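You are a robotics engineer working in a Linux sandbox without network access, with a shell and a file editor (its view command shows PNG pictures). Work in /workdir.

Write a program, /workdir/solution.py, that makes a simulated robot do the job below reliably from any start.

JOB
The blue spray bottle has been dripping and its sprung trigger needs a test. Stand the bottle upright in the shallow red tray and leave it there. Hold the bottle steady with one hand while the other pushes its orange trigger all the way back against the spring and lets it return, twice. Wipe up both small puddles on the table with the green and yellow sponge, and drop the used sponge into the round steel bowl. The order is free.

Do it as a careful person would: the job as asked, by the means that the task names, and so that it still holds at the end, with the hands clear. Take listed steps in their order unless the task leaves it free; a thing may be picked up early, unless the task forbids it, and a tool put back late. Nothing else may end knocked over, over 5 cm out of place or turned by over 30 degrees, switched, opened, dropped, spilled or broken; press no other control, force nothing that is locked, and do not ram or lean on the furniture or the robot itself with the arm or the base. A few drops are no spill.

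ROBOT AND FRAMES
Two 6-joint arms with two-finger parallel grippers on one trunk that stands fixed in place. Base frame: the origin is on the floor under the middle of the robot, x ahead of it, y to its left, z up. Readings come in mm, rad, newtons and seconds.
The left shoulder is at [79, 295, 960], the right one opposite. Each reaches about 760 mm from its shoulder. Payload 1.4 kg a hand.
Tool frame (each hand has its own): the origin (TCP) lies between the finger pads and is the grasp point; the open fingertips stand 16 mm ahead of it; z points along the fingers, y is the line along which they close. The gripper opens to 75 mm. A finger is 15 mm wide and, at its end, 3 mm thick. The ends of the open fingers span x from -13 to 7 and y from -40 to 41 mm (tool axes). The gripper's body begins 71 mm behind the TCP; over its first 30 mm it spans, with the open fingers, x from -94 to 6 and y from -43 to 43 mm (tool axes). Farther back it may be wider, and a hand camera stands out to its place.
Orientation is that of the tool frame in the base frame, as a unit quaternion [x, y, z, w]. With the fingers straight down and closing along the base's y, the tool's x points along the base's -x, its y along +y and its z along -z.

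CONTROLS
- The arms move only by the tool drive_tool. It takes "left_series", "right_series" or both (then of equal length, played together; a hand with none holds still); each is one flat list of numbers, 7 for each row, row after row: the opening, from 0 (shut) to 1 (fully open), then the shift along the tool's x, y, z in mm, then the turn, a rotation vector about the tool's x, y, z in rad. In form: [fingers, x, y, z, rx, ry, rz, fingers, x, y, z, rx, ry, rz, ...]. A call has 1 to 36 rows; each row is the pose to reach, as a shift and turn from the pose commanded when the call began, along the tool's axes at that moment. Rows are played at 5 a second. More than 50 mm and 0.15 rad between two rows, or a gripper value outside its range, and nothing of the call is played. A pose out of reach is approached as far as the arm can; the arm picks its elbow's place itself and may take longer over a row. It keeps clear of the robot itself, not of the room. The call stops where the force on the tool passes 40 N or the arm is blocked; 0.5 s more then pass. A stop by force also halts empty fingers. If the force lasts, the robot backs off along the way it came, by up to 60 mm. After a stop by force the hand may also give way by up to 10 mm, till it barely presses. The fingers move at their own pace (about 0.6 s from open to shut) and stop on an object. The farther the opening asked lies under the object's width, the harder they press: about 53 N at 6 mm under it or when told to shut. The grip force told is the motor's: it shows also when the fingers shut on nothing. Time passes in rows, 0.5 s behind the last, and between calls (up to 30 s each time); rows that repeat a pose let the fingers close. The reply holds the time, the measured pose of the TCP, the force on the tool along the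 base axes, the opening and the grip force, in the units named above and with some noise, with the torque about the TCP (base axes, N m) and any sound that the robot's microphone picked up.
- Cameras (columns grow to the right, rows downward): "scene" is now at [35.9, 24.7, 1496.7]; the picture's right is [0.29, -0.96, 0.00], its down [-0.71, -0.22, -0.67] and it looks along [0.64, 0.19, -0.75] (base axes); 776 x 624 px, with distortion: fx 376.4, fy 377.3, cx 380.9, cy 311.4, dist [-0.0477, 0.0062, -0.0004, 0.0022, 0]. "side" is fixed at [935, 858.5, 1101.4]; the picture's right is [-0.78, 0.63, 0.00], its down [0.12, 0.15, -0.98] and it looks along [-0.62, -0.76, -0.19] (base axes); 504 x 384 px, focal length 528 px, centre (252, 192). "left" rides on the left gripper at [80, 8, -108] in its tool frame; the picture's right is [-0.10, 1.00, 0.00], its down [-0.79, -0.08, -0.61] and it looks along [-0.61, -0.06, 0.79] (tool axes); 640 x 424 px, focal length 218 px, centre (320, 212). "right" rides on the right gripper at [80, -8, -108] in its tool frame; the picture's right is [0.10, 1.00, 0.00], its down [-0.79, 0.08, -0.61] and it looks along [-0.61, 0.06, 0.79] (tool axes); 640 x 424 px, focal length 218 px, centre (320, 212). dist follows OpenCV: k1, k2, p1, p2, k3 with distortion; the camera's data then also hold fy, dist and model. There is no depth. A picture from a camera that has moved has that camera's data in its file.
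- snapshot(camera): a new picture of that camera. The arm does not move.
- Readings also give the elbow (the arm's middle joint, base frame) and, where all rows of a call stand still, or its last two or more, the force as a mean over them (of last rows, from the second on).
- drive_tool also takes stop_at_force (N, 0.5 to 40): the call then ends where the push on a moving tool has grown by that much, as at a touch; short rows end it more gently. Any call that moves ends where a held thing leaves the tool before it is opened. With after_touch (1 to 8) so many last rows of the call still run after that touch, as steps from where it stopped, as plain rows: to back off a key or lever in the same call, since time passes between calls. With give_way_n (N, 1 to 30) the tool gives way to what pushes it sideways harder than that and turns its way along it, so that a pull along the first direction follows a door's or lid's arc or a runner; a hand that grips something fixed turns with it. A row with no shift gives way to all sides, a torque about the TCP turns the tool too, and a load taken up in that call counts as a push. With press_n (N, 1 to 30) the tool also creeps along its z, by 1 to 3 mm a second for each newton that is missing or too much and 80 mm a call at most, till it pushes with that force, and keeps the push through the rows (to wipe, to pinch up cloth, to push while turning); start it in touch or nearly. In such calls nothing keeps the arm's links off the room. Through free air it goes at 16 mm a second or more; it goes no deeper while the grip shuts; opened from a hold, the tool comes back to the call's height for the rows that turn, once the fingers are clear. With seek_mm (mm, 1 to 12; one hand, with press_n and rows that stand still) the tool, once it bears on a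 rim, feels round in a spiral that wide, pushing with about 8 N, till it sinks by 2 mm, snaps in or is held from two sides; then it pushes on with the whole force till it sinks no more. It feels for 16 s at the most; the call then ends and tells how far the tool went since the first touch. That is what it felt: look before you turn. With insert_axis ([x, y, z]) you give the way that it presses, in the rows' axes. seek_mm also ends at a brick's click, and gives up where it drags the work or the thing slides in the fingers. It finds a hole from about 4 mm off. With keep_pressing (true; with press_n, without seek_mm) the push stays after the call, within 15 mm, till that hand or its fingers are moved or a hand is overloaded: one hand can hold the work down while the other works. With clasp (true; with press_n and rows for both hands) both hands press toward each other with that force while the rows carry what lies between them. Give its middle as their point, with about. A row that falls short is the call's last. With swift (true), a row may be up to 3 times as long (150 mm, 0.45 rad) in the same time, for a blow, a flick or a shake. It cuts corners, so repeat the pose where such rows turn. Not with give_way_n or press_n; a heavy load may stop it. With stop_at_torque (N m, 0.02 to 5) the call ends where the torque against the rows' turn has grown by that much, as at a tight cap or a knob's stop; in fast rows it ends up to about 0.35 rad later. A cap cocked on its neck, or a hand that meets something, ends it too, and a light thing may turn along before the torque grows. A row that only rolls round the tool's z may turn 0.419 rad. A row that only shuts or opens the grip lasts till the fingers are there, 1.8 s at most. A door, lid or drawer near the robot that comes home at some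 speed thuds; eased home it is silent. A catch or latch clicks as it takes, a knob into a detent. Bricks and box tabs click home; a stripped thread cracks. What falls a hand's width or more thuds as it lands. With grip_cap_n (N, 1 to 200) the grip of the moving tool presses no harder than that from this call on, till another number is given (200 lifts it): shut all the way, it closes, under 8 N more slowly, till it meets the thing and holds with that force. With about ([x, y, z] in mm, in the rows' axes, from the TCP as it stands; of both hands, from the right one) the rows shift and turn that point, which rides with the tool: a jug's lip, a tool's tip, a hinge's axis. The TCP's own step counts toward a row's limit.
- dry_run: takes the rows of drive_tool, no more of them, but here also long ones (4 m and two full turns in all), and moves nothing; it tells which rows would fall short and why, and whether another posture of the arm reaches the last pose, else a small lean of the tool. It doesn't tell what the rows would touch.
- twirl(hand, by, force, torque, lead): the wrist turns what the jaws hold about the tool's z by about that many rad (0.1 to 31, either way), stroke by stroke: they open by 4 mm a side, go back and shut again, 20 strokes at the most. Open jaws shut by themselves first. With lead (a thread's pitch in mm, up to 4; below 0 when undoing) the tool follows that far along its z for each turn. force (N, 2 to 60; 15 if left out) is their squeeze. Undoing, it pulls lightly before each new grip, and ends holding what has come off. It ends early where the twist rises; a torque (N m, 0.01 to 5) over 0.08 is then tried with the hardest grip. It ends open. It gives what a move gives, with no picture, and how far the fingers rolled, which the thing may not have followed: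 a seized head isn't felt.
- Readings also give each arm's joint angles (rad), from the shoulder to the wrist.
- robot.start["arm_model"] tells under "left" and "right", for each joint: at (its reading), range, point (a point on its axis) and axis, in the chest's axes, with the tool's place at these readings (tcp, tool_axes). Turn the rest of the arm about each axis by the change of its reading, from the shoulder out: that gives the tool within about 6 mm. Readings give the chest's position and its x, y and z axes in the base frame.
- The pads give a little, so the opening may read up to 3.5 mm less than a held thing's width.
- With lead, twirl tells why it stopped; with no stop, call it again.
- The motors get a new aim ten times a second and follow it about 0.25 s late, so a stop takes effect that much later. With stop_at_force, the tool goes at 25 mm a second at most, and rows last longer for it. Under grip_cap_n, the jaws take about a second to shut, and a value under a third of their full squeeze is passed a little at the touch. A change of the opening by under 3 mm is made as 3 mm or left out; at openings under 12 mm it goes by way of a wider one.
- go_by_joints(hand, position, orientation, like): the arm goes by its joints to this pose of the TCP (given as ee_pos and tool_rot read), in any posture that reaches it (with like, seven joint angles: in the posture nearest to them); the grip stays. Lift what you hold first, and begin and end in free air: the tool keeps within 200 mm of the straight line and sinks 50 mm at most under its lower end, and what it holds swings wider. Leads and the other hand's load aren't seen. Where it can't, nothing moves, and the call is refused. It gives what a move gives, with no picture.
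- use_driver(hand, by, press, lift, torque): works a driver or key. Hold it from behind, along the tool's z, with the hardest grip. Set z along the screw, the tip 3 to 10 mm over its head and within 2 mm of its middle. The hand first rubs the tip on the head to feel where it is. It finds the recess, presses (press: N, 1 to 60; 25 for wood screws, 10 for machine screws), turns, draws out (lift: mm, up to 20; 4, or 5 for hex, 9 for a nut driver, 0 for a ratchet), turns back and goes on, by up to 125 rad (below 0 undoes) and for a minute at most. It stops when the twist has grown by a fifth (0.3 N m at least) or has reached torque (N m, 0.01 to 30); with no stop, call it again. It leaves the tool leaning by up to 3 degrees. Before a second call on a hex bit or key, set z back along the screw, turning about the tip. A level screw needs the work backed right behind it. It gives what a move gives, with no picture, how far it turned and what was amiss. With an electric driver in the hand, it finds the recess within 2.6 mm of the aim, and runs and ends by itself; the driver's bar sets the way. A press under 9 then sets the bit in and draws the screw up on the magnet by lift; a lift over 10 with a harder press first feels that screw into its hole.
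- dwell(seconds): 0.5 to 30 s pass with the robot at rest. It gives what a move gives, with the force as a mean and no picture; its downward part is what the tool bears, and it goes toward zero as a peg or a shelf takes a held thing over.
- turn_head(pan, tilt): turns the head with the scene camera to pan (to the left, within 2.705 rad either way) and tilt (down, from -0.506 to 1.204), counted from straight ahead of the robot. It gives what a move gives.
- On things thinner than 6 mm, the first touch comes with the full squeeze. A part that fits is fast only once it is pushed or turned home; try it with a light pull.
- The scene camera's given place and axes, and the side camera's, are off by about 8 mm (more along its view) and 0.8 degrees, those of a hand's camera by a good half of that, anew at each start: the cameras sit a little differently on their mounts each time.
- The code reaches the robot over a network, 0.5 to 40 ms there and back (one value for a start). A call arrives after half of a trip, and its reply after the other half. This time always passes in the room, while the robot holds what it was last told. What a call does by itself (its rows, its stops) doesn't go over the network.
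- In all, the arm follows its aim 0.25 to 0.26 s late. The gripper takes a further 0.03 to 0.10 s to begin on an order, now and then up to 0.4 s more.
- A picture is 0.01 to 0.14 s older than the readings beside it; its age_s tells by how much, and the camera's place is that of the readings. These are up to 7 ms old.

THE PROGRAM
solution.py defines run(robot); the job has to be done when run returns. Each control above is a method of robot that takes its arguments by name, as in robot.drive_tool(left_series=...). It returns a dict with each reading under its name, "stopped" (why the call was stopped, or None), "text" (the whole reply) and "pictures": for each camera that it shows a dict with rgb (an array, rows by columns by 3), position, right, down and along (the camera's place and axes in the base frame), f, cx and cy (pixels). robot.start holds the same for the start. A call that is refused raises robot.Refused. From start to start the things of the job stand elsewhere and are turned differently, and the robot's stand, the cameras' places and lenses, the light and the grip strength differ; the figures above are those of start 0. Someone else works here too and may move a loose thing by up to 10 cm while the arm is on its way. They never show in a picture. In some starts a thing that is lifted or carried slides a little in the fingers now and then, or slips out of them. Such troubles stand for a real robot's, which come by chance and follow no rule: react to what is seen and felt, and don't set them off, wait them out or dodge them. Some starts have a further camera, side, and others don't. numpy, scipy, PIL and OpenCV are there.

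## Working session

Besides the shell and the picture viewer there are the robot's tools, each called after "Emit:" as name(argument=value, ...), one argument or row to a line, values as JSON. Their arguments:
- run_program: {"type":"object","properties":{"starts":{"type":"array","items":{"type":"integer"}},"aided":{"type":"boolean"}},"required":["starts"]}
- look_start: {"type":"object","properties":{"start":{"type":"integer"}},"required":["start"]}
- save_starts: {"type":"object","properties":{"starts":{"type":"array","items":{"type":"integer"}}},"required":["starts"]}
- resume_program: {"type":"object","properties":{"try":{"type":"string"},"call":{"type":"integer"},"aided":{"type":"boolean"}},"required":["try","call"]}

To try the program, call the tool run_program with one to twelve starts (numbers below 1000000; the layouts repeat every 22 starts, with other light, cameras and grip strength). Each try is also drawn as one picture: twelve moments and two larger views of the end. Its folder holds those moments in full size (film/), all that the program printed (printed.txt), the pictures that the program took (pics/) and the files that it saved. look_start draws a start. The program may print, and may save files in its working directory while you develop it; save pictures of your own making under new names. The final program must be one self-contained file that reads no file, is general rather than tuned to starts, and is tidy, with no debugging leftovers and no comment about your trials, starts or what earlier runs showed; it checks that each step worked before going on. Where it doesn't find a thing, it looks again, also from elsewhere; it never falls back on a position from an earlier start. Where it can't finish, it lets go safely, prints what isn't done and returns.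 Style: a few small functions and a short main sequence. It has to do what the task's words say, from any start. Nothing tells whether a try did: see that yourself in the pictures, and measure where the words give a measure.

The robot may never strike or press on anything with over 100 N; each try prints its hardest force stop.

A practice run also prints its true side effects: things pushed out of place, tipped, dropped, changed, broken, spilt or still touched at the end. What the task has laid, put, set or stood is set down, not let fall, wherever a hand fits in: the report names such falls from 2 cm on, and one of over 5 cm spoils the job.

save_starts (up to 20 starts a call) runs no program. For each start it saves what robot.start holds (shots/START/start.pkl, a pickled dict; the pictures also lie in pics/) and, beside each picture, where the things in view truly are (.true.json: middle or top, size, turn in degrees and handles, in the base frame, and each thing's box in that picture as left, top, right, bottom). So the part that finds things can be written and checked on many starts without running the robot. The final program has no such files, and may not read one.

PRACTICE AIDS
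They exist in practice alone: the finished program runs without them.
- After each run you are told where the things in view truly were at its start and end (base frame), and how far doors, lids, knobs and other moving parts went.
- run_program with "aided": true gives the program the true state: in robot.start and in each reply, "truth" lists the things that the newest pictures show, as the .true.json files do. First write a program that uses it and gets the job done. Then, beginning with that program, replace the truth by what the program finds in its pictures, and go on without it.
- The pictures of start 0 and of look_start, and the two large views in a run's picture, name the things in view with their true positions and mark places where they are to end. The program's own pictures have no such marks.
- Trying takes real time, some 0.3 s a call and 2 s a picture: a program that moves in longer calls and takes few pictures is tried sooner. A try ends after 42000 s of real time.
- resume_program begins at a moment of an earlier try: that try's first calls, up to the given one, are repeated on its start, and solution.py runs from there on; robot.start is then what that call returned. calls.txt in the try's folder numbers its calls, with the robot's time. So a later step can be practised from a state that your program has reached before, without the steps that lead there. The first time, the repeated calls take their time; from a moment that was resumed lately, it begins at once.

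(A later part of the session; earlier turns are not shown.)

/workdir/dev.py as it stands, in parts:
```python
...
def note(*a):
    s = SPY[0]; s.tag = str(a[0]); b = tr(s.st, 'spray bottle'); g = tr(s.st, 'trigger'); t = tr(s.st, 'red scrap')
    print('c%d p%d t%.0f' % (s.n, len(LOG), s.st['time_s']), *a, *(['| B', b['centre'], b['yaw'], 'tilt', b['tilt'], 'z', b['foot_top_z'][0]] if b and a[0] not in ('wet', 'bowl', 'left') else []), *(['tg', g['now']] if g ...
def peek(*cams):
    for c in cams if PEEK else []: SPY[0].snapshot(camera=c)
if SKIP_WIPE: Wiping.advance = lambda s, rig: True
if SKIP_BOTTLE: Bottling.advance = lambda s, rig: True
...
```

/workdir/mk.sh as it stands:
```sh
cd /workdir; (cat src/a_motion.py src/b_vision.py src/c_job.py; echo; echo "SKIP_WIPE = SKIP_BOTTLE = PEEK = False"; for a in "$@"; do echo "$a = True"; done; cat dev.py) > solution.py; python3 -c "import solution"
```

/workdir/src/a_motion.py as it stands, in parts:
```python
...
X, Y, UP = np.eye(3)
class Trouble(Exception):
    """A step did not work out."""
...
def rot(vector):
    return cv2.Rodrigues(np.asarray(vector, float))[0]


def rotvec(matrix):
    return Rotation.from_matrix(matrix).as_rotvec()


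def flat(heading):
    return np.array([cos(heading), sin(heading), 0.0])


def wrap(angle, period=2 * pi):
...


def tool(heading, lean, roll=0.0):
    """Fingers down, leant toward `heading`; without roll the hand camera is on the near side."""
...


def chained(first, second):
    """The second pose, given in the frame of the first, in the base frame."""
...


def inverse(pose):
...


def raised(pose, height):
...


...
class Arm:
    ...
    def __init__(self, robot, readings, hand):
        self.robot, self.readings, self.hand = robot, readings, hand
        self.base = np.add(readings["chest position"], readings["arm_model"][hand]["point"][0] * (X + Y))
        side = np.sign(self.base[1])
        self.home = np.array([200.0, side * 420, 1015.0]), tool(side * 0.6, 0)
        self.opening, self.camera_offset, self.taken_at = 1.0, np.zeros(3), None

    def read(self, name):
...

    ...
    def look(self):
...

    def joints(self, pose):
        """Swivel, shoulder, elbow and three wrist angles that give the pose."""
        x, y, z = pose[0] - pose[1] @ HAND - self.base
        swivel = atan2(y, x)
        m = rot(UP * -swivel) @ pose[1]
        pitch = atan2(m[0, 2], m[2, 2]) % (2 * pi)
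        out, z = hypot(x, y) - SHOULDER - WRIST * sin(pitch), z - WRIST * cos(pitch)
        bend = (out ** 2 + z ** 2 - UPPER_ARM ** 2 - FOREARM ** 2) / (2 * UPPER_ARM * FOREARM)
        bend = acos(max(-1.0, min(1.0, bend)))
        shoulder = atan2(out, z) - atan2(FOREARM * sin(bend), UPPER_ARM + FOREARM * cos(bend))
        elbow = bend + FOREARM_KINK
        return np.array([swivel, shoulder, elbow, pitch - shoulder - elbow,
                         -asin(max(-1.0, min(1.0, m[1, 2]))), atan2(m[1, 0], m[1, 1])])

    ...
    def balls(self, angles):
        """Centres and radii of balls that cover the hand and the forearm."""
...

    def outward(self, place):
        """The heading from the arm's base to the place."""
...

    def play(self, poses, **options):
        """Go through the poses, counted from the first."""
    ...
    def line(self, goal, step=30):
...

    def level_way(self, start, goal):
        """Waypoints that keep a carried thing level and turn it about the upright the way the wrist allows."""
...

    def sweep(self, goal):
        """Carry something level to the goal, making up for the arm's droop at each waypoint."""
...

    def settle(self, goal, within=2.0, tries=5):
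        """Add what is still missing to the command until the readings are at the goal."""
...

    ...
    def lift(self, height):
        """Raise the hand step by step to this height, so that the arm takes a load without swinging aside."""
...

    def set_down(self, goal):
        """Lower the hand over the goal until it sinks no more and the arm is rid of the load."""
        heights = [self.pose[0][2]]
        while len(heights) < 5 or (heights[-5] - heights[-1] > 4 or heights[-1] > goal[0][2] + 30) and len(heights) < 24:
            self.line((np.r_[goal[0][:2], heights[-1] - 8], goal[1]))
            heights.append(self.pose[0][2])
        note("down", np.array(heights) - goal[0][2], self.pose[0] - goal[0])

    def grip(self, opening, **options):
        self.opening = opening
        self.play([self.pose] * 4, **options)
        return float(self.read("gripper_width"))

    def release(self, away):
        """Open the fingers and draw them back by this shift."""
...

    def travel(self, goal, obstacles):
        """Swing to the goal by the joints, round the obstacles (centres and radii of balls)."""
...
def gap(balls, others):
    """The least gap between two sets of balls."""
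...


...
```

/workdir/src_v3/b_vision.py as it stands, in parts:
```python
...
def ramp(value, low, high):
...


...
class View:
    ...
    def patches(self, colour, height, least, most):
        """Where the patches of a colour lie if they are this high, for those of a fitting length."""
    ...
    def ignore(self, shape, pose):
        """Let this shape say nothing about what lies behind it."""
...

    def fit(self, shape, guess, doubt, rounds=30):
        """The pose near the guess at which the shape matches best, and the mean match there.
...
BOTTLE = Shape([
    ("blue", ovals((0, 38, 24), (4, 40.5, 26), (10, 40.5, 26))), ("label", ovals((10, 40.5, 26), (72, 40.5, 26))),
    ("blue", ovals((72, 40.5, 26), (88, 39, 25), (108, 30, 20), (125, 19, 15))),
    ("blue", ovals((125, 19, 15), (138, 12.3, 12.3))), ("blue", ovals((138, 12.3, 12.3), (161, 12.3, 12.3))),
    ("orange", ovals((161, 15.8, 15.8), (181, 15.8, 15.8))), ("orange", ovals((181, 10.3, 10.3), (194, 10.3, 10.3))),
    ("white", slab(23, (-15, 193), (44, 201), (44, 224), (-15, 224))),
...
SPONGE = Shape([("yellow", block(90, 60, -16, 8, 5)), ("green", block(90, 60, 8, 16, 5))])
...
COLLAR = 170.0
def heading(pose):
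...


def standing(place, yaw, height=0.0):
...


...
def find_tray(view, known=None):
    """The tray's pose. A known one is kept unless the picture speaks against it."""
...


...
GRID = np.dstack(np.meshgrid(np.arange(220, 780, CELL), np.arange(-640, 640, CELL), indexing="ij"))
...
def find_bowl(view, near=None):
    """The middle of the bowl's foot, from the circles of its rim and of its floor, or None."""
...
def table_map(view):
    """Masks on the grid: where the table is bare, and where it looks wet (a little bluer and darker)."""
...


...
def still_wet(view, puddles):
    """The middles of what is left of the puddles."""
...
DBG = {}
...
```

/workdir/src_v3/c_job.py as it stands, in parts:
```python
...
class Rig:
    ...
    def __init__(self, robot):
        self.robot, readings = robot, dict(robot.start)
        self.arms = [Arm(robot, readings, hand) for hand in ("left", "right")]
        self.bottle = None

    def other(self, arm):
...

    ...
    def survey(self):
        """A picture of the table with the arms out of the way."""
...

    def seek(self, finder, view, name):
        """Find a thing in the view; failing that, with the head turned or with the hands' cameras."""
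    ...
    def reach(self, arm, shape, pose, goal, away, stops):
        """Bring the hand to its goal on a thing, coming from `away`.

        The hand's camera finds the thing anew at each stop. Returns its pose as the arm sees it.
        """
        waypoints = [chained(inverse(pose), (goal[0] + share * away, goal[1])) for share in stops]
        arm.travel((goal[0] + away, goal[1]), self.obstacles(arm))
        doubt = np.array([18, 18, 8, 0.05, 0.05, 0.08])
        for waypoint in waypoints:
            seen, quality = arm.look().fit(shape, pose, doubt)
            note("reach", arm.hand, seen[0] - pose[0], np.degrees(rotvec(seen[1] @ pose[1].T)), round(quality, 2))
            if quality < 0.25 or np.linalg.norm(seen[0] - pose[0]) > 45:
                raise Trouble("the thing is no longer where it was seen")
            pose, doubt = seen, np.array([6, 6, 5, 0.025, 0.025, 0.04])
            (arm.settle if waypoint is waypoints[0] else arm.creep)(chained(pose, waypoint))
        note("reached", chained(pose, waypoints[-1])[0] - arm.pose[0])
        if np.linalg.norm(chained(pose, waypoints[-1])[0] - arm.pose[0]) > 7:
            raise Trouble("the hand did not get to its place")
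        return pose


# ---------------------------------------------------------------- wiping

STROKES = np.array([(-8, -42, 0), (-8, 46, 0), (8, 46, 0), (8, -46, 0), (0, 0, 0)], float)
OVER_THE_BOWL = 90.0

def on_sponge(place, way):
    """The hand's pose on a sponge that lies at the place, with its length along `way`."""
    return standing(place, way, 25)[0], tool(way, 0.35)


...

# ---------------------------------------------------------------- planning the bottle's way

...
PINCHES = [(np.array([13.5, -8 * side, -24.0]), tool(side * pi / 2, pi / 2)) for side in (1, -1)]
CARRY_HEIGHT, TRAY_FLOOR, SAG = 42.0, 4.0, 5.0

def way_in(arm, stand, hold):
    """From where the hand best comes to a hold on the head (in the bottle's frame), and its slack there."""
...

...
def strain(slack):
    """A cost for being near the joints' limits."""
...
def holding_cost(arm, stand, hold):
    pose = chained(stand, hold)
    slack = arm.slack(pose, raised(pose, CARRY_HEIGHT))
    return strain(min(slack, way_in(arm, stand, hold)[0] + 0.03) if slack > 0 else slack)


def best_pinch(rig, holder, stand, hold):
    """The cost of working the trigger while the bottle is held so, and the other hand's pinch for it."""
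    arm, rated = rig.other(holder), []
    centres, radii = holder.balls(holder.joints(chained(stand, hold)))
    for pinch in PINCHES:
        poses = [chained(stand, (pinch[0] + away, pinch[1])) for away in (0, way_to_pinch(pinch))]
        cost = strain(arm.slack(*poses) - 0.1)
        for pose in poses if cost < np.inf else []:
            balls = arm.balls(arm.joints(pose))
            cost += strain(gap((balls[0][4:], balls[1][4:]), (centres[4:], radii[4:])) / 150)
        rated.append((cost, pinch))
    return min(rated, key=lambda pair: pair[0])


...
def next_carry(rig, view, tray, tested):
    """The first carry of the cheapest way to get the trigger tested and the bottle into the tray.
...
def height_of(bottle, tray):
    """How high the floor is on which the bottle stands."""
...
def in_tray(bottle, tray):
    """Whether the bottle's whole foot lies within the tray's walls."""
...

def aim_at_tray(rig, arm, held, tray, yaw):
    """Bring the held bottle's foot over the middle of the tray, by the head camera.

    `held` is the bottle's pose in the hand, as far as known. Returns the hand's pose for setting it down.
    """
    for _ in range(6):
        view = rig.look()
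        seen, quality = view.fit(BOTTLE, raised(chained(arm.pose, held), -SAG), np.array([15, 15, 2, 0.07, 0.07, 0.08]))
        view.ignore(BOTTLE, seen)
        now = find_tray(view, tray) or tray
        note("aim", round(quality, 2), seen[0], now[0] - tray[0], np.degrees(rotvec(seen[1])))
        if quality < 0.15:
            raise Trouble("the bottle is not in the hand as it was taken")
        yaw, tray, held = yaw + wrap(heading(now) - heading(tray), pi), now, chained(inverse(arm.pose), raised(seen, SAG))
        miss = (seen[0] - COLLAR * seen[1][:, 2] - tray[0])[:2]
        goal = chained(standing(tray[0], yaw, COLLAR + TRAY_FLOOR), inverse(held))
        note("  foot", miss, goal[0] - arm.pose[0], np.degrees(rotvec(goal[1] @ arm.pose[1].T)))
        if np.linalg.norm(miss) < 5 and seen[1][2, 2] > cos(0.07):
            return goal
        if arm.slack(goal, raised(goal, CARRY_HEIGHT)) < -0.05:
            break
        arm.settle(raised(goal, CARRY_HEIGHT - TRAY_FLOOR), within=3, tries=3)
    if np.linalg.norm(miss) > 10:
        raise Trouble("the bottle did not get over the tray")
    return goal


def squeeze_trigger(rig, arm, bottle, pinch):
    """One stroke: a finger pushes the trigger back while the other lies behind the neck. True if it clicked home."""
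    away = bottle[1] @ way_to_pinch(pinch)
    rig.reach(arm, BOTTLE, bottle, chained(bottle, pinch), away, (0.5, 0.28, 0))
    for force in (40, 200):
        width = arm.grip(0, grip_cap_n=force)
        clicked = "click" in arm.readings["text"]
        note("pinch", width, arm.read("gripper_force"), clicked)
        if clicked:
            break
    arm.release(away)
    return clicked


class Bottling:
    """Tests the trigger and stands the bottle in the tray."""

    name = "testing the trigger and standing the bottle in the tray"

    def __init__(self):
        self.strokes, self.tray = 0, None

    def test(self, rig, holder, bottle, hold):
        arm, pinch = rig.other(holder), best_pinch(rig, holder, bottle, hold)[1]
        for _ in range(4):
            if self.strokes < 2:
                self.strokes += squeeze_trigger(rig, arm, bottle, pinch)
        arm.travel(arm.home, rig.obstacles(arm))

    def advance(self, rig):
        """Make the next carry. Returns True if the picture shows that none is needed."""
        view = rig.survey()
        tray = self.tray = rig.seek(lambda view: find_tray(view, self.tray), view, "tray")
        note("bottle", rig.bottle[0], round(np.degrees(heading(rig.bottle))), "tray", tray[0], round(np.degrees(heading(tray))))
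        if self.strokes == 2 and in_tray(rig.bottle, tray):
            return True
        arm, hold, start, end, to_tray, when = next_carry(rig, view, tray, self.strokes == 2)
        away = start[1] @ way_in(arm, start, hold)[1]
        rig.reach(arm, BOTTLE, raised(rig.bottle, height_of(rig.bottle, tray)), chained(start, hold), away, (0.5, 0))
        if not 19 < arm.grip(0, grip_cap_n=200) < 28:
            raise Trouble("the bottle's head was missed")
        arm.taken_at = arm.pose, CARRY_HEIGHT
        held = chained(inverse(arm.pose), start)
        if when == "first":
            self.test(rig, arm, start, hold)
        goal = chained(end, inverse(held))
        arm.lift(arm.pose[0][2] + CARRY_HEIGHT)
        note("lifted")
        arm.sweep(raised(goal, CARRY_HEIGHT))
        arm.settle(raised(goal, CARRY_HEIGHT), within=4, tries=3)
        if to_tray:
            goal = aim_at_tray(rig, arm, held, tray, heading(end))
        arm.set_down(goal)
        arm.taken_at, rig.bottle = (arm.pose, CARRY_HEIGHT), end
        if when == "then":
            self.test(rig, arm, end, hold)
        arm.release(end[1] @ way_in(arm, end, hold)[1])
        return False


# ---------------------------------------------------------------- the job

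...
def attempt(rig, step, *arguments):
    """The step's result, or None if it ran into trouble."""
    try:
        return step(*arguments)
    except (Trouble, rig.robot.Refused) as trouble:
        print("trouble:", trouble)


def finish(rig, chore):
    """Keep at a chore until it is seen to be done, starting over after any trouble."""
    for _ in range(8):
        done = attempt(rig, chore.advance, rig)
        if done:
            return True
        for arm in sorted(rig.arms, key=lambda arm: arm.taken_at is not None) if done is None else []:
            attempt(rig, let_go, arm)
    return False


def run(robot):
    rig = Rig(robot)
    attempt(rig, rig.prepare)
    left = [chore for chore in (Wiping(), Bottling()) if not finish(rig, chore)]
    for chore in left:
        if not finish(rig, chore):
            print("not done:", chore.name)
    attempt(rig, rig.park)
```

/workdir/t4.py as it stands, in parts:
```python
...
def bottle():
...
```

```bash
cd /workdir && python3 - <<'EOF'
s=open('src/a_motion.py').read()
def rep(a,b):
    global s
    assert s.count(a)==1,(a,s.count(a)); s=s.replace(a,b)
a=s.index('    def set_down('); b=s.index('    def grip(')
s=s[:a]+'''    def set_down(self, goal):
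        """Lower the hand over the goal until it sinks no more. Well above the goal it insists longer, as joints stick."""
        heights = [self.pose[0][2]]
        for _ in range(25):
            self.line((np.r_[goal[0][:2], heights[-1] - 8], goal[1]))
            heights.append(self.pose[0][2])
            steps = 3 if heights[-1] < goal[0][2] + 11 else 7
            if len(heights) > steps and heights[-1 - steps] - heights[-1] < 3.5:
                break
        note("down", np.array(heights) - goal[0][2], self.pose[0] - goal[0])

'''+s[b:]
rep("bend = acos(max(-1.0, min(1.0, bend)))","bend = acos(max(-1.0, min(1.0, bend))) - max(0.0, bend - 1)")
rep("self.opening, self.camera_offset, self.taken_at = 1.0, np.zeros(3), None","self.opening, self.camera_offset, self.taken_at, self.setbacks = 1.0, np.zeros(3), None, []")
open('src/a_motion.py','w').write(s)

s=open('src/c_job.py').read()
rep("        self.bottle = None\n","        self.bottle = self.last_aim = None\n")
rep('''        waypoints = [chained(inverse(pose), (goal[0] + share''','''        self.last_aim = arm, goal
        waypoints = [chained(inverse(pose), (goal[0] + share''')
a=s.index('def on_sponge('); b=s.index('# ---------------------------------------------------------------- planning')
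s=s[:a]+'''def on_sponge(place, way, lean):
    """The hand's pose on a sponge that lies at the place, with its length along `way`."""
    return standing(place, way, 25)[0], tool(way, lean)


def awkwardness(arm, poses, obstacles):
    """A cost for being near the limits of reach or near obstacles, in these poses and lifted above them."""
    poses = poses + [raised(pose, OVER_THE_BOWL) for pose in poses]
    slack, room = arm.slack(*poses), min(gap(arm.balls(arm.joints(pose)), obstacles) for pose in poses)
    return 40 * ramp(slack, 0.3, 0) - 500 * min(slack, 0) + max(0, 30 - room)


def sponge_in_bowl(view, bowl):
    return any(np.linalg.norm((place - bowl)[:2]) < 58 for colour in ("green", "yellow") for place in view.patches(colour, 36, 35, 140))


class Wiping:
    """Wipes the puddles and leaves the sponge in the bowl, with the left hand."""

    name = "wiping the puddles and putting the sponge in the bowl"

    def __init__(self, rig):
        self.rig, self.arm = rig, rig.arms[0]
        self.puddles = self.bowl = self.lean = self.shift = None

    def obstacles(self):
        centres, radii = self.rig.obstacles(self.arm)
        return np.vstack([centres, self.bowl]), np.r_[radii, 95]

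    def take(self, sponge, wet):
        """Pick the sponge up, the hand leaning no more than the reach to the wet places asks for."""
        def cost(hold):
            ways = [arm.outward(place) for place in wet]
            beyond = [on_sponge(place + 25 * flat(way), way, hold[1]) for place, way in zip(wet, ways)]
            pose = on_sponge(sponge[0], *hold)
            return (awkwardness(arm, [pose], self.obstacles()) + awkwardness(arm, beyond + [pose], self.rig.obstacles(arm))
                    + 20 * hold[1] + 10 * misgivings(arm, pose))

        arm = self.arm
        way, self.lean = min(itertools.product(heading(sponge) + np.array([0, pi]), (0.35, 0.45, 0.55, 0.65, 0.75)), key=cost)
        goal = on_sponge(sponge[0], way, self.lean)
        note("take", round(np.degrees(way)), self.lean, round(cost((way, self.lean)), 1))
        felt = self.rig.reach(arm, SPONGE, sponge, goal, -90 * goal[1][:, 2] + 60 * (self.lean - 0.35) * UP, (0.45, 0))
        if not 8 < arm.grip(0, grip_cap_n=15) < 62:
            raise Trouble("the sponge was missed")
        arm.taken_at, self.shift = (arm.pose, OVER_THE_BOWL), (felt[0] - sponge[0]) * (X + Y)

    def carry(self, place, way):
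        """Lift the sponge and bring it above the place. Returns the hand's pose with it on the table there."""
        start, down = self.arm.pose, on_sponge(place + self.shift, way, self.lean)
        self.arm.settle((np.r_[start[0][:2], down[0][2] + OVER_THE_BOWL], start[1]), within=12)
        self.arm.sweep(raised(down, OVER_THE_BOWL))
        return down

    def strokes(self, puddle, free):
        """The heading of the sponge and its path over the puddle: on free table and within easy reach."""
        def path(way, short):
            return puddle - short * flat(self.arm.outward(puddle)) + STROKES @ rot(UP * way).T

        def cost(choice):
            way, points = choice[0], path(*choice)
            along, across = np.abs((GRID - points[-1, :2]) @ rot(UP * way)[:2, :2]).transpose(2, 0, 1)
            touched = (ramp(np.maximum(along - 53, across - 72), 30, 0) * ~free).sum() / 100
            poses = [on_sponge(point + self.shift, way, self.lean) for point in points]
            return touched + awkwardness(self.arm, poses, self.obstacles()) + choice[1]

        ways = self.arm.outward(puddle) + np.radians([0, 15, -15, 30, -30, 45, -45, 60, -60, 75, -75, 90, -90])
        way, short = min(itertools.product(ways, (0, 10, 20)), key=cost)
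        note("strokes", round(np.degrees(way)), short, round(cost((way, short)), 1))
        return way, path(way, short)

    def wipe(self, way, path):
        """Press the sponge down at the path's start and rub it along."""
        down = self.carry(path[0], way)
        self.arm.settle(raised(down, 15), within=5)
        self.arm.line(raised(down, -5), step=8)
        start, turn = self.arm.pose
        points = np.vstack([np.linspace(a, b, int(np.linalg.norm(b - a) / 12) + 2)[1:] for a, b in zip(path, path[1:])])
        self.arm.play([(start, turn)] * 6 + [(start + point - path[0], turn) for point in points],
                      press_n=4, insert_axis=(turn.T @ -UP).tolist())

    def into_bowl(self):
        """Lower the held sponge into the bowl, wherever that stands when the hand is above it."""
        for _ in range(3):
            down = self.carry(self.bowl, self.arm.outward(self.bowl))
            seen = find_bowl(self.rig.look(), near=self.bowl)
            note("bowl", self.bowl, seen, DBG['bowl'])
            if seen is None or np.linalg.norm(seen - self.bowl) < 28:
                break
            self.bowl = seen
        self.arm.settle(raised(down, 75), within=4)
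        self.arm.settle(raised(down, 14), within=5, tries=3)

    def advance(self):
        """Do what is missing. Returns True if the picture shows that nothing was."""
        rig, view = self.rig, self.rig.survey()
        self.bowl = rig.seek(find_bowl, view, "bowl")
        if self.puddles is None:
            wet = self.puddles = rig.seek(find_puddles, view, "pair of puddles")
        else:
            wet = still_wet(view, self.puddles)
        note("wet", wet, "bowl", self.bowl)
        if not wet and sponge_in_bowl(view, self.bowl):
            return True
        sponge = rig.seek(find_sponge, view, "sponge")
        free = np.logical_or(*table_map(view)) | (np.linalg.norm(GRID - sponge[0][:2], axis=2) < 85)
        self.take(sponge, wet)
        for _ in range(3):
            for puddle in wet:
                self.wipe(*self.strokes(puddle, free))
            self.into_bowl()
            wet = still_wet(rig.look(), self.puddles)
            note("left", wet)
            if not wet:
                break
        self.arm.release(90 * UP)
        return False


'''+s[b:]
rep('''# ---------------------------------------------------------------- wiping
''','''def misgivings(arm, pose):
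    """How often this hand has run into trouble on its way to much the same pose."""
    return sum(np.linalg.norm(place - pose[0]) < 30 and np.trace(turn.T @ pose[1]) > 2.95 for place, turn in arm.setbacks)


# ---------------------------------------------------------------- wiping
''')
rep("CARRY_HEIGHT, TRAY_FLOOR, SAG = 42.0, 4.0, 5.0","CARRY_HEIGHT, TRAY_FLOOR, SAG = 46.0, 4.0, 4.0")
rep("return strain(min(slack, way_in(arm, stand, hold)[0] + 0.03) if slack > 0 else slack)",
    "return strain(min(slack, way_in(arm, stand, hold)[0] + 0.03)) + misgivings(arm, pose) if slack > 0 else np.inf")
rep("cost = strain(arm.slack(*poses) - 0.1)","cost = strain(arm.slack(*poses) - 0.1) + misgivings(arm, poses[0])")
a=s.index('def aim_at_tray('); b=s.index('def squeeze_trigger(')
s=s[:a]+'''def in_hand(arm, expected):
    """The held bottle's pose in the hand, by the hand's camera."""
    seen, quality = arm.look().fit(BOTTLE, chained(arm.pose, expected), np.array([5, 5, 7, 0.04, 0.04, 0.04]), rounds=20)
    if quality < 0.25 or arm.read("gripper_width") < 15:
        raise Trouble("the bottle is no longer in the hand")
    return chained(inverse(arm.pose), seen)


def carry_bottle(arm, hold, start, end):
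    """Carry the gripped bottle to above `end`, higher by as much as it slides. Returns its pose in the hand by then."""
    held = chained(inverse(arm.pose), start)
    way = [arm.pose] + arm.level_way(arm.pose, chained(end, inverse(held)))
    first = seen = in_hand(arm, inverse(hold))
    note("held", chained(hold, first)[0], np.degrees(rotvec(chained(hold, first)[1])))
    arm.lift(arm.pose[0][2] + CARRY_HEIGHT)
    for waypoint in way:
        seen = in_hand(arm, seen)
        slide = chained(inverse(first), seen)
        note("carry", slide[0], np.degrees(rotvec(slide[1])), round(arm.pose[0][2] - waypoint[0][2]))
        arm.settle(raised(waypoint, CARRY_HEIGHT - slide[0][2]), within=8, tries=2)
    return chained(held, chained(inverse(first), in_hand(arm, seen)))


def bottle_and_tray(rig, bottle, tray):
    """The poses of the held bottle and of the tray by the head camera, starting from the expected ones."""
    view = rig.look()
    seen, quality = view.fit(BOTTLE, bottle, np.array([15, 15, 2, 0.07, 0.07, 0.08]))
    if quality < 0.15:
        raise Trouble("the bottle is not in the hand as it was taken")
    view.ignore(BOTTLE, seen)
    now = find_tray(view, tray) or tray
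    note("aim", round(quality, 2), seen[0], now[0] - tray[0], np.degrees(rotvec(seen[1])))
    return seen, standing(now[0], heading(tray) + wrap(heading(now) - heading(tray), pi))


def stand_in_tray(rig, arm, held, tray, inside):
    """Steer the held bottle over its pose `inside` the tray and set it down. Returns where that is by then."""
    down = False
    for turns_left in range(9, -1, -1):
        sag = 0 if down else SAG
        seen, tray = bottle_and_tray(rig, raised(chained(arm.pose, held), -sag), tray)
        if down and in_tray(seen, tray):
            return chained(tray, inside)
        held = chained(inverse(arm.pose), raised(seen, sag))
        goal = chained(chained(tray, inside), inverse(held))
        miss = np.linalg.norm((seen[0] - COLLAR * seen[1][:, 2] - tray[0])[:2])
        note("  foot", round(miss, 1), goal[0] - arm.pose[0], np.degrees(rotvec(goal[1] @ arm.pose[1].T)))
        if down:
            arm.lift(goal[0][2] + CARRY_HEIGHT)
        down = not down and (miss < 5 and seen[1][2, 2] > cos(0.07) or miss < 10 and turns_left < 5)
        if down:
            arm.set_down(goal)
        elif arm.slack(goal, raised(goal, CARRY_HEIGHT)) > -0.05:
            arm.settle(raised(goal, CARRY_HEIGHT - TRAY_FLOOR), within=3, tries=3)
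    raise Trouble("the bottle did not get into the tray")


'''+s[b:]
a=s.index('class Bottling'); b=s.index('# ---------------------------------------------------------------- the job')
s=s[:a]+'''class Bottling:
    """Tests the trigger and stands the bottle in the tray."""

    name = "testing the trigger and standing the bottle in the tray"

    def __init__(self, rig):
        self.rig, self.strokes, self.tray = rig, 0, None

    def test(self, holder, bottle, hold):
        """Work the trigger with the free hand until it has clicked home twice."""
        arm, (cost, pinch) = self.rig.other(holder), best_pinch(self.rig, holder, bottle, hold)
        if cost == np.inf:
            raise Trouble("the trigger is out of reach")
        for _ in range(4):
            self.strokes += squeeze_trigger(self.rig, arm, bottle, pinch)
            if self.strokes == 2:
                return arm.travel(arm.home, self.rig.obstacles(arm))
        raise Trouble("the trigger did not go all the way back")

    def advance(self):
        """Make the next carry. Returns True if the picture shows that none is needed."""
        rig, view = self.rig, self.rig.survey()
        tray = self.tray = rig.seek(lambda view: find_tray(view, self.tray), view, "tray")
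        note("bottle", rig.bottle[0], round(np.degrees(heading(rig.bottle))), "tray", tray[0], round(np.degrees(heading(tray))))
        if self.strokes == 2 and in_tray(rig.bottle, tray):
            return True
        arm, hold, start, end, to_tray, when = next_carry(rig, view, tray, self.strokes == 2)
        away = start[1] @ way_in(arm, start, hold)[1]
        rig.reach(arm, BOTTLE, raised(rig.bottle, height_of(rig.bottle, tray)), chained(start, hold), away, (0.5, 0))
        if not 19 < arm.grip(0, grip_cap_n=200) < 28:
            raise Trouble(f"the bottle's head was missed")
        arm.taken_at = arm.pose, CARRY_HEIGHT
        if when == "first":
            self.test(arm, start, hold)
        held = carry_bottle(arm, hold, start, end)
        if to_tray:
            end = stand_in_tray(rig, arm, held, tray, chained(inverse(tray), end))
        else:
            arm.set_down(chained(end, inverse(held)))
        arm.taken_at, rig.bottle = (arm.pose, CARRY_HEIGHT), end
        if when == "then":
            self.test(arm, end, hold)
        arm.release(end[1] @ way_in(arm, end, hold)[1])
        return False


'''+s[b:]
rep('''        print("trouble:", trouble)
''','''        print("trouble:", trouble)
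        if rig.last_aim:
            (arm, goal), rig.last_aim = rig.last_aim, None
            arm.setbacks.append(goal)
''')
rep("attempt(rig, chore.advance, rig)","attempt(rig, chore.advance)")
rep("(Wiping(), Bottling())","(Wiping(rig), Bottling(rig))")
rep('raise Trouble(f"the bottle\'s head was missed")','raise Trouble("the bottle\'s head was missed")')
open('src/c_job.py','w').write(s)
s=open('dev.py').read()
s=s.replace("lambda s, rig: True","lambda s: True").replace("('wet', 'bowl', 'left')","('wet', 'bowl', 'left', 'take', 'strokes')")
open('dev.py','w').write(s)
EOF
bash mk.sh
```

```text
(no output)
```

Emit:
run_program(
  starts=[4,13,17,18,19,201,205,210,227,236,251,264],
  aided=true,
)

```text
start 4: the program ran to its end; ended at 207 s after 184 calls; force stops 0; side effects: none; picture: runs/019_start4/film.png
truly, at the start (base frame, mm): spray bottle middle [364.0, -263.0, 872.0], turned 76.0 degrees; red scrap tray middle [423.0, -53.0, 771.0], turned 62.0 degrees; glass cleaner bottle trigger middle [357.0, -293.0, 940.0], turned to -0.0 degrees (shut 0.0, open 20.0); sponge middle [400.0, 237.0, 776.0]; rinse bowl middle [438.0, 485.0, 791.0], turned 173.0 degrees; spoilt leaf middle [406.0, -45.0, 765.0], turned -105.0 degrees; spoilt leaf middle [438.0, -61.0, 765.0], turned 70.0 degrees; rough flasher leaf middle [665.0, 334.0, 761.0], turned -70.0 degrees
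truly, at the end (base frame, mm): spray bottle middle [428.0, -55.0, 877.0], turned 63.0 degrees; red scrap tray middle [423.0, -53.0, 771.0], turned 62.0 degrees; glass cleaner bottle trigger middle [414.0, -83.0, 945.0], turned to -0.0 degrees (shut 0.0, open 20.0); sponge middle [440.0, 483.0, 780.0]; rinse bowl middle [438.0, 485.0, 791.0], turned 173.0 degrees; steel dish middle [450.0, -500.0, 771.0], turned -90.0 degrees; pierced flasher leaf middle [451.0, -500.0, 765.0], turned -88.0 degrees
truly, parts that move: glass cleaner bottle trigger turns from 0 (shut) to 20 (open) degrees: -0 at the start, -0 to 20 on the way, -0 at the end; right tackle box latch turns from 0 (shut) to 80 (open) degrees: -0 at the start, -0 to -0 on the way, -0 at the end; left tackle box latch turns from 0 (shut) to 80 (open) degrees: -0 at the start, -0 to -0 on the way, -0 at the end

start 13: the program ran to its end; ended at 229 s after 206 calls; force stops 0; side effects: none; picture: runs/019_start13/film.png
truly, at the start (base frame, mm): spray bottle middle [452.0, -385.0, 872.0], turned -31.0 degrees; red scrap tray middle [497.0, -189.0, 771.0], turned -58.0 degrees; glass cleaner bottle trigger middle [425.0, -369.0, 940.0], turned to -0.0 degrees (shut 0.0, open 20.0); sponge middle [373.0, 118.0, 776.0]; rinse bowl middle [427.0, 381.0, 791.0], turned 8.0 degrees; spoilt leaf middle [482.0, -198.0, 765.0], turned -50.0 degrees; spoilt leaf middle [513.0, -179.0, 765.0], turned 136.0 degrees
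truly, at the end (base frame, mm): spray bottle middle [502.0, -189.0, 877.0], turned -58.0 degrees; red scrap tray middle [497.0, -189.0, 771.0], turned -58.0 degrees; glass cleaner bottle trigger middle [486.0, -163.0, 945.0], turned to -0.0 degrees (shut 0.0, open 20.0); sponge middle [429.0, 379.0, 780.0]; rinse bowl middle [427.0, 381.0, 791.0], turned 8.0 degrees; steel dish middle [450.0, -600.0, 771.0], turned -90.0 degrees; pierced flasher leaf middle [451.0, -600.0, 765.0], turned -88.0 degrees; spoilt leaf middle [483.0, -198.0, 764.0], turned -50.0 degrees
truly, parts that move: glass cleaner bottle trigger turns from 0 (shut) to 20 (open) degrees: -0 at the start, -0 to 20 on the way, -0 at the end

start 17: the program ran to its end; ended at 187 s after 168 calls; force stops 0; side effects: none; picture: runs/019_start17/film.png
truly, at the start (base frame, mm): spray bottle middle [537.0, -362.0, 872.0], turned 28.0 degrees; red scrap tray middle [463.0, -90.0, 771.0], turned -139.0 degrees; glass cleaner bottle trigger middle [510.0, -377.0, 940.0], turned to -0.0 degrees (shut 0.0, open 20.0); sponge middle [420.0, 218.0, 776.0]; rinse bowl middle [461.0, 433.0, 791.0], turned -114.0 degrees; steel dish middle [500.0, -550.0, 771.0], turned -90.0 degrees; pierced flasher leaf middle [501.0, -550.0, 765.0], turned -88.0 degrees; spoilt leaf middle [452.0, -77.0, 765.0], turned -131.0 degrees; spoilt leaf middle [475.0, -104.0, 765.0], turned 54.0 degrees
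truly, at the end (base frame, mm): spray bottle middle [471.0, -87.0, 877.0], turned 43.0 degrees; red scrap tray middle [464.0, -89.0, 771.0], turned -139.0 degrees; glass cleaner bottle trigger middle [448.0, -107.0, 945.0], turned to -0.0 degrees (shut 0.0, open 20.0); sponge middle [459.0, 432.0, 780.0]; rinse bowl middle [461.0, 433.0, 791.0], turned -114.0 degrees; steel dish middle [500.0, -550.0, 771.0], turned -90.0 degrees; pierced flasher leaf middle [501.0, -550.0, 765.0], turned -88.0 degrees
truly, parts that move: glass cleaner bottle trigger turns from 0 (shut) to 20 (open) degrees: -0 at the start, -0 to 20 on the way, -0 at the end

start 18: the program ran to its end; ended at 1596 s after 1414 calls; force stops 0; side effects: none; picture: runs/019_start18/film.png
truly, at the start (base frame, mm): spray bottle middle [407.0, -364.0, 872.0], turned -103.0 degrees; red scrap tray middle [460.0, -197.0, 771.0], turned 108.0 degrees; glass cleaner bottle trigger middle [413.0, -334.0, 940.0], turned to -0.0 degrees (shut 0.0, open 20.0); sponge middle [317.0, 162.0, 776.0]; rinse bowl middle [435.0, 378.0, 791.0], turned -118.0 degrees; steel dish middle [400.0, -550.0, 771.0], turned -90.0 degrees; pierced flasher leaf middle [401.0, -550.0, 765.0], turned -88.0 degrees; spoilt leaf middle [442.0, -203.0, 765.0], turned -59.0 degrees; marker pen middle [616.0, -44.0, 779.0], turned -169.0 degrees; rough flasher leaf middle [615.0, 284.0, 761.0], turned -70.0 degrees; iron stand middle [595.0, -555.0, 787.0], turned -90.0 degrees; spoilt leaf middle [476.0, -192.0, 765.0], turned 116.0 degrees
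truly, at the end (base frame, mm): spray bottle middle [610.0, 163.0, 872.0], turned 162.0 degrees; red scrap tray middle [460.0, -197.0, 771.0], turned 108.0 degrees; glass cleaner bottle trigger middle [639.0, 153.0, 940.0], turned to -0.0 degrees (shut 0.0, open 20.0); sponge middle [440.0, 375.0, 781.0]; rinse bowl middle [435.0, 378.0, 791.0], turned -118.0 degrees; steel dish middle [400.0, -550.0, 771.0], turned -90.0 degrees; pierced flasher leaf middle [401.0, -550.0, 765.0], turned -88.0 degrees; spoilt leaf middle [442.0, -203.0, 765.0], turned -59.0 degrees; spoilt leaf middle [476.0, -192.0, 765.0], turned 116.0 degrees
truly, parts that move: glass cleaner bottle trigger turns from 0 (shut) to 20 (open) degrees: -0 at the start, -0 to -0 on the way, -0 at the end; right tackle box latch turns from 0 (shut) to 80 (open) degrees: -0 at the start, -0 to -0 on the way, -0 at the end; left tackle box latch turns from 0 (shut) to 80 (open) degrees: -0 at the start, -0 to -0 on the way, -0 at the end

start 19: the program ran to its end; ended at 169 s after 141 calls; force stops 0; side effects: none; picture: runs/019_start19/film.png
truly, at the start (base frame, mm): spray bottle middle [464.0, -419.0, 872.0], turned 60.0 degrees; red scrap tray middle [547.0, -185.0, 771.0], turned -149.0 degrees; glass cleaner bottle trigger middle [448.0, -446.0, 940.0], turned to -0.0 degrees (shut 0.0, open 20.0); sponge middle [473.0, 81.0, 776.0]; rinse bowl middle [521.0, 329.0, 791.0], turned 88.0 degrees; steel dish middle [550.0, -650.0, 771.0], turned -90.0 degrees; pierced flasher leaf middle [551.0, -650.0, 765.0], turned -88.0 degrees; spoilt leaf middle [538.0, -170.0, 765.0], turned -141.0 degrees
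truly, at the end (base frame, mm): spray bottle middle [550.0, -183.0, 877.0], turned 28.0 degrees; red scrap tray middle [548.0, -188.0, 771.0], turned -150.0 degrees; glass cleaner bottle trigger middle [523.0, -197.0, 945.0], turned to -0.0 degrees (shut 0.0, open 20.0); sponge middle [524.0, 342.0, 782.0]; rinse bowl middle [521.0, 329.0, 791.0], turned 88.0 degrees
truly, parts that move: glass cleaner bottle trigger turns from 0 (shut) to 20 (open) degrees: -0 at the start, -0 to 20 on the way, -0 at the end; left tackle box latch turns from 0 (shut) to 80 (open) degrees: -0 at the start, -0 to -0 on the way, -0 at the end

start 201: the program ran to its end; ended at 194 s after 178 calls; force stops 0; side effects: none; picture: runs/019_start201/film.png
truly, at the start (base frame, mm): spray bottle middle [443.0, -241.0, 872.0], turned -76.0 degrees; red scrap tray middle [445.0, -55.0, 771.0], turned -23.0 degrees; glass cleaner bottle trigger middle [436.0, -211.0, 940.0], turned to -0.0 degrees (shut 0.0, open 20.0); sponge middle [358.0, 232.0, 776.0]; rinse bowl middle [446.0, 446.0, 791.0], turned -47.0 degrees; steel dish middle [450.0, -500.0, 771.0], turned -90.0 degrees; pierced flasher leaf middle [451.0, -500.0, 765.0], turned -88.0 degrees; spoilt leaf middle [452.0, -38.0, 765.0], turned 171.0 degrees; spoilt leaf middle [438.0, -71.0, 765.0], turned -15.0 degrees; rough flasher leaf middle [665.0, 334.0, 761.0], turned -70.0 degrees; iron stand middle [645.0, -505.0, 787.0], turned -90.0 degrees
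truly, at the end (base frame, mm): spray bottle middle [436.0, -53.0, 877.0], turned -23.0 degrees; red scrap tray middle [445.0, -55.0, 771.0], turned -23.0 degrees; glass cleaner bottle trigger middle [408.0, -41.0, 945.0], turned to -0.0 degrees (shut 0.0, open 20.0); sponge middle [442.0, 447.0, 781.0]; rinse bowl middle [446.0, 446.0, 791.0], turned -47.0 degrees; steel dish middle [450.0, -500.0, 771.0], turned -90.0 degrees; pierced flasher leaf middle [451.0, -500.0, 765.0], turned -88.0 degrees
truly, parts that move: glass cleaner bottle trigger turns from 0 (shut) to 20 (open) degrees: -0 at the start, -0 to 20 on the way, -0 at the end

start 205: the program ran to its end; ended at 170 s after 147 calls; force stops 0; side effects: none; picture: runs/019_start205/film.png
truly, at the start (base frame, mm): spray bottle middle [452.0, -404.0, 872.0], turned 90.0 degrees; red scrap tray middle [496.0, -139.0, 771.0], turned 99.0 degrees; glass cleaner bottle trigger middle [452.0, -434.0, 940.0], turned to -0.0 degrees (shut 0.0, open 20.0); sponge middle [455.0, 145.0, 776.0]; rinse bowl middle [479.0, 317.0, 791.0], turned -157.0 degrees; steel dish middle [500.0, -600.0, 771.0], turned -90.0 degrees; pierced flasher leaf middle [501.0, -600.0, 765.0], turned -88.0 degrees; spoilt leaf middle [478.0, -142.0, 765.0], turned -68.0 degrees; spoilt leaf middle [513.0, -136.0, 765.0], turned 107.0 degrees
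truly, at the end (base frame, mm): spray bottle middle [505.0, -122.0, 877.0], turned -98.0 degrees; red scrap tray middle [497.0, -138.0, 771.0], turned 99.0 degrees; glass cleaner bottle trigger middle [509.0, -92.0, 945.0], turned to -0.0 degrees (shut 0.0, open 20.0); sponge middle [481.0, 316.0, 780.0]; rinse bowl middle [479.0, 317.0, 791.0], turned -157.0 degrees; steel dish middle [500.0, -600.0, 771.0], turned -90.0 degrees; pierced flasher leaf middle [501.0, -600.0, 765.0], turned -88.0 degrees
truly, parts that move: glass cleaner bottle trigger turns from 0 (shut) to 20 (open) degrees: -0 at the start, -0 to 20 on the way, -0 at the end

start 210: the program ran to its end; ended at 162 s after 136 calls; force stops 0; side effects: none; picture: runs/019_start210/film.png
truly, at the start (base frame, mm): spray bottle middle [470.0, -283.0, 872.0], turned 97.0 degrees; red scrap tray middle [529.0, -93.0, 771.0], turned 76.0 degrees; glass cleaner bottle trigger middle [474.0, -313.0, 940.0], turned to -0.0 degrees (shut 0.0, open 20.0); sponge middle [373.0, 183.0, 776.0]; rinse bowl middle [469.0, 407.0, 791.0], turned 91.0 degrees; steel dish middle [450.0, -550.0, 771.0], turned -90.0 degrees; pierced flasher leaf middle [451.0, -550.0, 765.0], turned -88.0 degrees; spoilt leaf middle [511.0, -89.0, 765.0], turned -91.0 degrees; spoilt leaf middle [546.0, -97.0, 765.0], turned 84.0 degrees
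truly, at the end (base frame, mm): spray bottle middle [535.0, -75.0, 877.0], turned -104.0 degrees; red scrap tray middle [530.0, -93.0, 771.0], turned 76.0 degrees; glass cleaner bottle trigger middle [543.0, -45.0, 945.0], turned to -0.0 degrees (shut 0.0, open 20.0); sponge middle [472.0, 407.0, 780.0]; rinse bowl middle [469.0, 407.0, 791.0], turned 91.0 degrees; steel dish middle [450.0, -550.0, 771.0], turned -90.0 degrees; pierced flasher leaf middle [451.0, -550.0, 765.0], turned -88.0 degrees
truly, parts that move: glass cleaner bottle trigger turns from 0 (shut) to 20 (open) degrees: -0 at the start, -0 to 20 on the way, -0 at the end; right tackle box latch turns from 0 (shut) to 80 (open) degrees: -0 at the start, -0 to -0 on the way, -0 at the end; left tackle box latch turns from 0 (shut) to 80 (open) degrees: -0 at the start, -0 to -0 on the way, -0 at the end

start 227: the program ran to its end; ended at 177 s after 154 calls; force stops 0; side effects: none; picture: runs/019_start227/film.png
truly, at the start (base frame, mm): spray bottle middle [452.0, -404.0, 872.0], turned 90.0 degrees; red scrap tray middle [496.0, -139.0, 771.0], turned 99.0 degrees; glass cleaner bottle trigger middle [452.0, -434.0, 940.0], turned to -0.0 degrees (shut 0.0, open 20.0); sponge middle [455.0, 145.0, 776.0]; rinse bowl middle [479.0, 317.0, 791.0], turned -157.0 degrees; steel dish middle [500.0, -600.0, 771.0], turned -90.0 degrees; pierced flasher leaf middle [501.0, -600.0, 765.0], turned -88.0 degrees; spoilt leaf middle [478.0, -142.0, 765.0], turned -68.0 degrees; spoilt leaf middle [513.0, -136.0, 765.0], turned 107.0 degrees
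truly, at the end (base frame, mm): spray bottle middle [503.0, -126.0, 877.0], turned -94.0 degrees; red scrap tray middle [496.0, -142.0, 771.0], turned 99.0 degrees; glass cleaner bottle trigger middle [505.0, -95.0, 945.0], turned to -0.0 degrees (shut 0.0, open 20.0); sponge middle [478.0, 323.0, 781.0]; rinse bowl middle [479.0, 317.0, 791.0], turned -157.0 degrees; steel dish middle [500.0, -600.0, 771.0], turned -90.0 degrees; pierced flasher leaf middle [501.0, -600.0, 765.0], turned -88.0 degrees
truly, parts that move: glass cleaner bottle trigger turns from 0 (shut) to 20 (open) degrees: -0 at the start, -0 to 20 on the way, -0 at the end

start 236: the program ran to its end; ended at 205 s after 183 calls; force stops 0; side effects: none; picture: runs/019_start236/film.png
truly, at the start (base frame, mm): spray bottle middle [473.0, -350.0, 872.0], turned 24.0 degrees; red scrap tray middle [415.0, -42.0, 771.0], turned -105.0 degrees; glass cleaner bottle trigger middle [445.0, -363.0, 940.0], turned to -0.0 degrees (shut 0.0, open 20.0); sponge middle [415.0, 197.0, 776.0]; rinse bowl middle [466.0, 429.0, 791.0], turned -57.0 degrees; steel dish middle [450.0, -500.0, 771.0], turned -90.0 degrees; pierced flasher leaf middle [451.0, -500.0, 765.0], turned -88.0 degrees; spoilt leaf middle [398.0, -38.0, 765.0], turned -97.0 degrees; spoilt leaf middle [433.0, -46.0, 765.0], turned 88.0 degrees; iron stand middle [645.0, -505.0, 787.0], turned -90.0 degrees; marker pen middle [666.0, 6.0, 779.0], turned -169.0 degrees
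truly, at the end (base frame, mm): spray bottle middle [421.0, -44.0, 877.0], turned 75.0 degrees; red scrap tray middle [415.0, -42.0, 771.0], turned -105.0 degrees; glass cleaner bottle trigger middle [412.0, -73.0, 945.0], turned to -0.0 degrees (shut 0.0, open 20.0); sponge middle [465.0, 432.0, 780.0]; rinse bowl middle [466.0, 429.0, 791.0], turned -57.0 degrees; steel dish middle [450.0, -500.0, 771.0], turned -90.0 degrees; pierced flasher leaf middle [451.0, -500.0, 765.0], turned -88.0 degrees
truly, parts that move: glass cleaner bottle trigger turns from 0 (shut) to 20 (open) degrees: -0 at the start, -0 to 20 on the way, -0 at the end; left tackle box latch turns from 0 (shut) to 80 (open) degrees: -0 at the start, -0 to -0 on the way, -0 at the end

start 251: the program ran to its end; ended at 166 s after 136 calls; force stops 0; side effects: none; picture: runs/019_start251/film.png
truly, at the start (base frame, mm): spray bottle middle [501.0, -222.0, 872.0], turned 71.0 degrees; red scrap tray middle [385.0, -79.0, 771.0], turned 15.0 degrees; glass cleaner bottle trigger middle [492.0, -251.0, 940.0], turned to -0.0 degrees (shut 0.0, open 20.0); sponge middle [393.0, 215.0, 776.0]; rinse bowl middle [446.0, 374.0, 791.0], turned -161.0 degrees; steel dish middle [450.0, -550.0, 771.0], turned -90.0 degrees; pierced flasher leaf middle [451.0, -550.0, 765.0], turned -88.0 degrees; spoilt leaf middle [380.0, -61.0, 765.0], turned -152.0 degrees; spoilt leaf middle [390.0, -96.0, 765.0], turned 23.0 degrees
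truly, at the end (base frame, mm): spray bottle middle [393.0, -73.0, 877.0], turned 18.0 degrees; red scrap tray middle [385.0, -79.0, 771.0], turned 15.0 degrees; glass cleaner bottle trigger middle [364.0, -83.0, 945.0], turned to -0.0 degrees (shut 0.0, open 20.0); sponge middle [446.0, 382.0, 781.0]; rinse bowl middle [446.0, 374.0, 791.0], turned -161.0 degrees; steel dish middle [450.0, -550.0, 771.0], turned -90.0 degrees; pierced flasher leaf middle [451.0, -550.0, 765.0], turned -88.0 degrees
truly, parts that move: glass cleaner bottle trigger turns from 0 (shut) to 20 (open) degrees: -0 at the start, -0 to 20 on the way, -0 at the end

start 264: the program ran to its end; ended at 172 s after 148 calls; force stops 0; side effects: none; picture: runs/019_start264/film.png
truly, at the start (base frame, mm): spray bottle middle [420.0, -103.0, 872.0], turned -177.0 degrees; red scrap tray middle [555.0, -55.0, 771.0], turned -110.0 degrees; glass cleaner bottle trigger middle [451.0, -101.0, 940.0], turned to -0.0 degrees (shut 0.0, open 20.0); sponge middle [469.0, 268.0, 776.0]; rinse bowl middle [536.0, 453.0, 791.0], turned 124.0 degrees; steel dish middle [500.0, -500.0, 771.0], turned -90.0 degrees; pierced flasher leaf middle [501.0, -500.0, 765.0], turned -88.0 degrees; spoilt leaf middle [539.0, -49.0, 765.0], turned -102.0 degrees
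truly, at the end (base frame, mm): spray bottle middle [562.0, -41.0, 877.0], turned -111.0 degrees; red scrap tray middle [555.0, -55.0, 771.0], turned -110.0 degrees; glass cleaner bottle trigger middle [573.0, -13.0, 945.0], turned to -0.0 degrees (shut 0.0, open 20.0); sponge middle [535.0, 462.0, 781.0]; rinse bowl middle [536.0, 453.0, 791.0], turned 124.0 degrees; steel dish middle [500.0, -500.0, 771.0], turned -90.0 degrees; pierced flasher leaf middle [501.0, -500.0, 765.0], turned -88.0 degrees
truly, parts that move: glass cleaner bottle trigger turns from 0 (shut) to 20 (open) degrees: -0 at the start, -0 to 20 on the way, -0 at the end; left tackle box latch turns from 0 (shut) to 80 (open) degrees: -0 at the start, -0 to -0 on the way, -0 at the end
```

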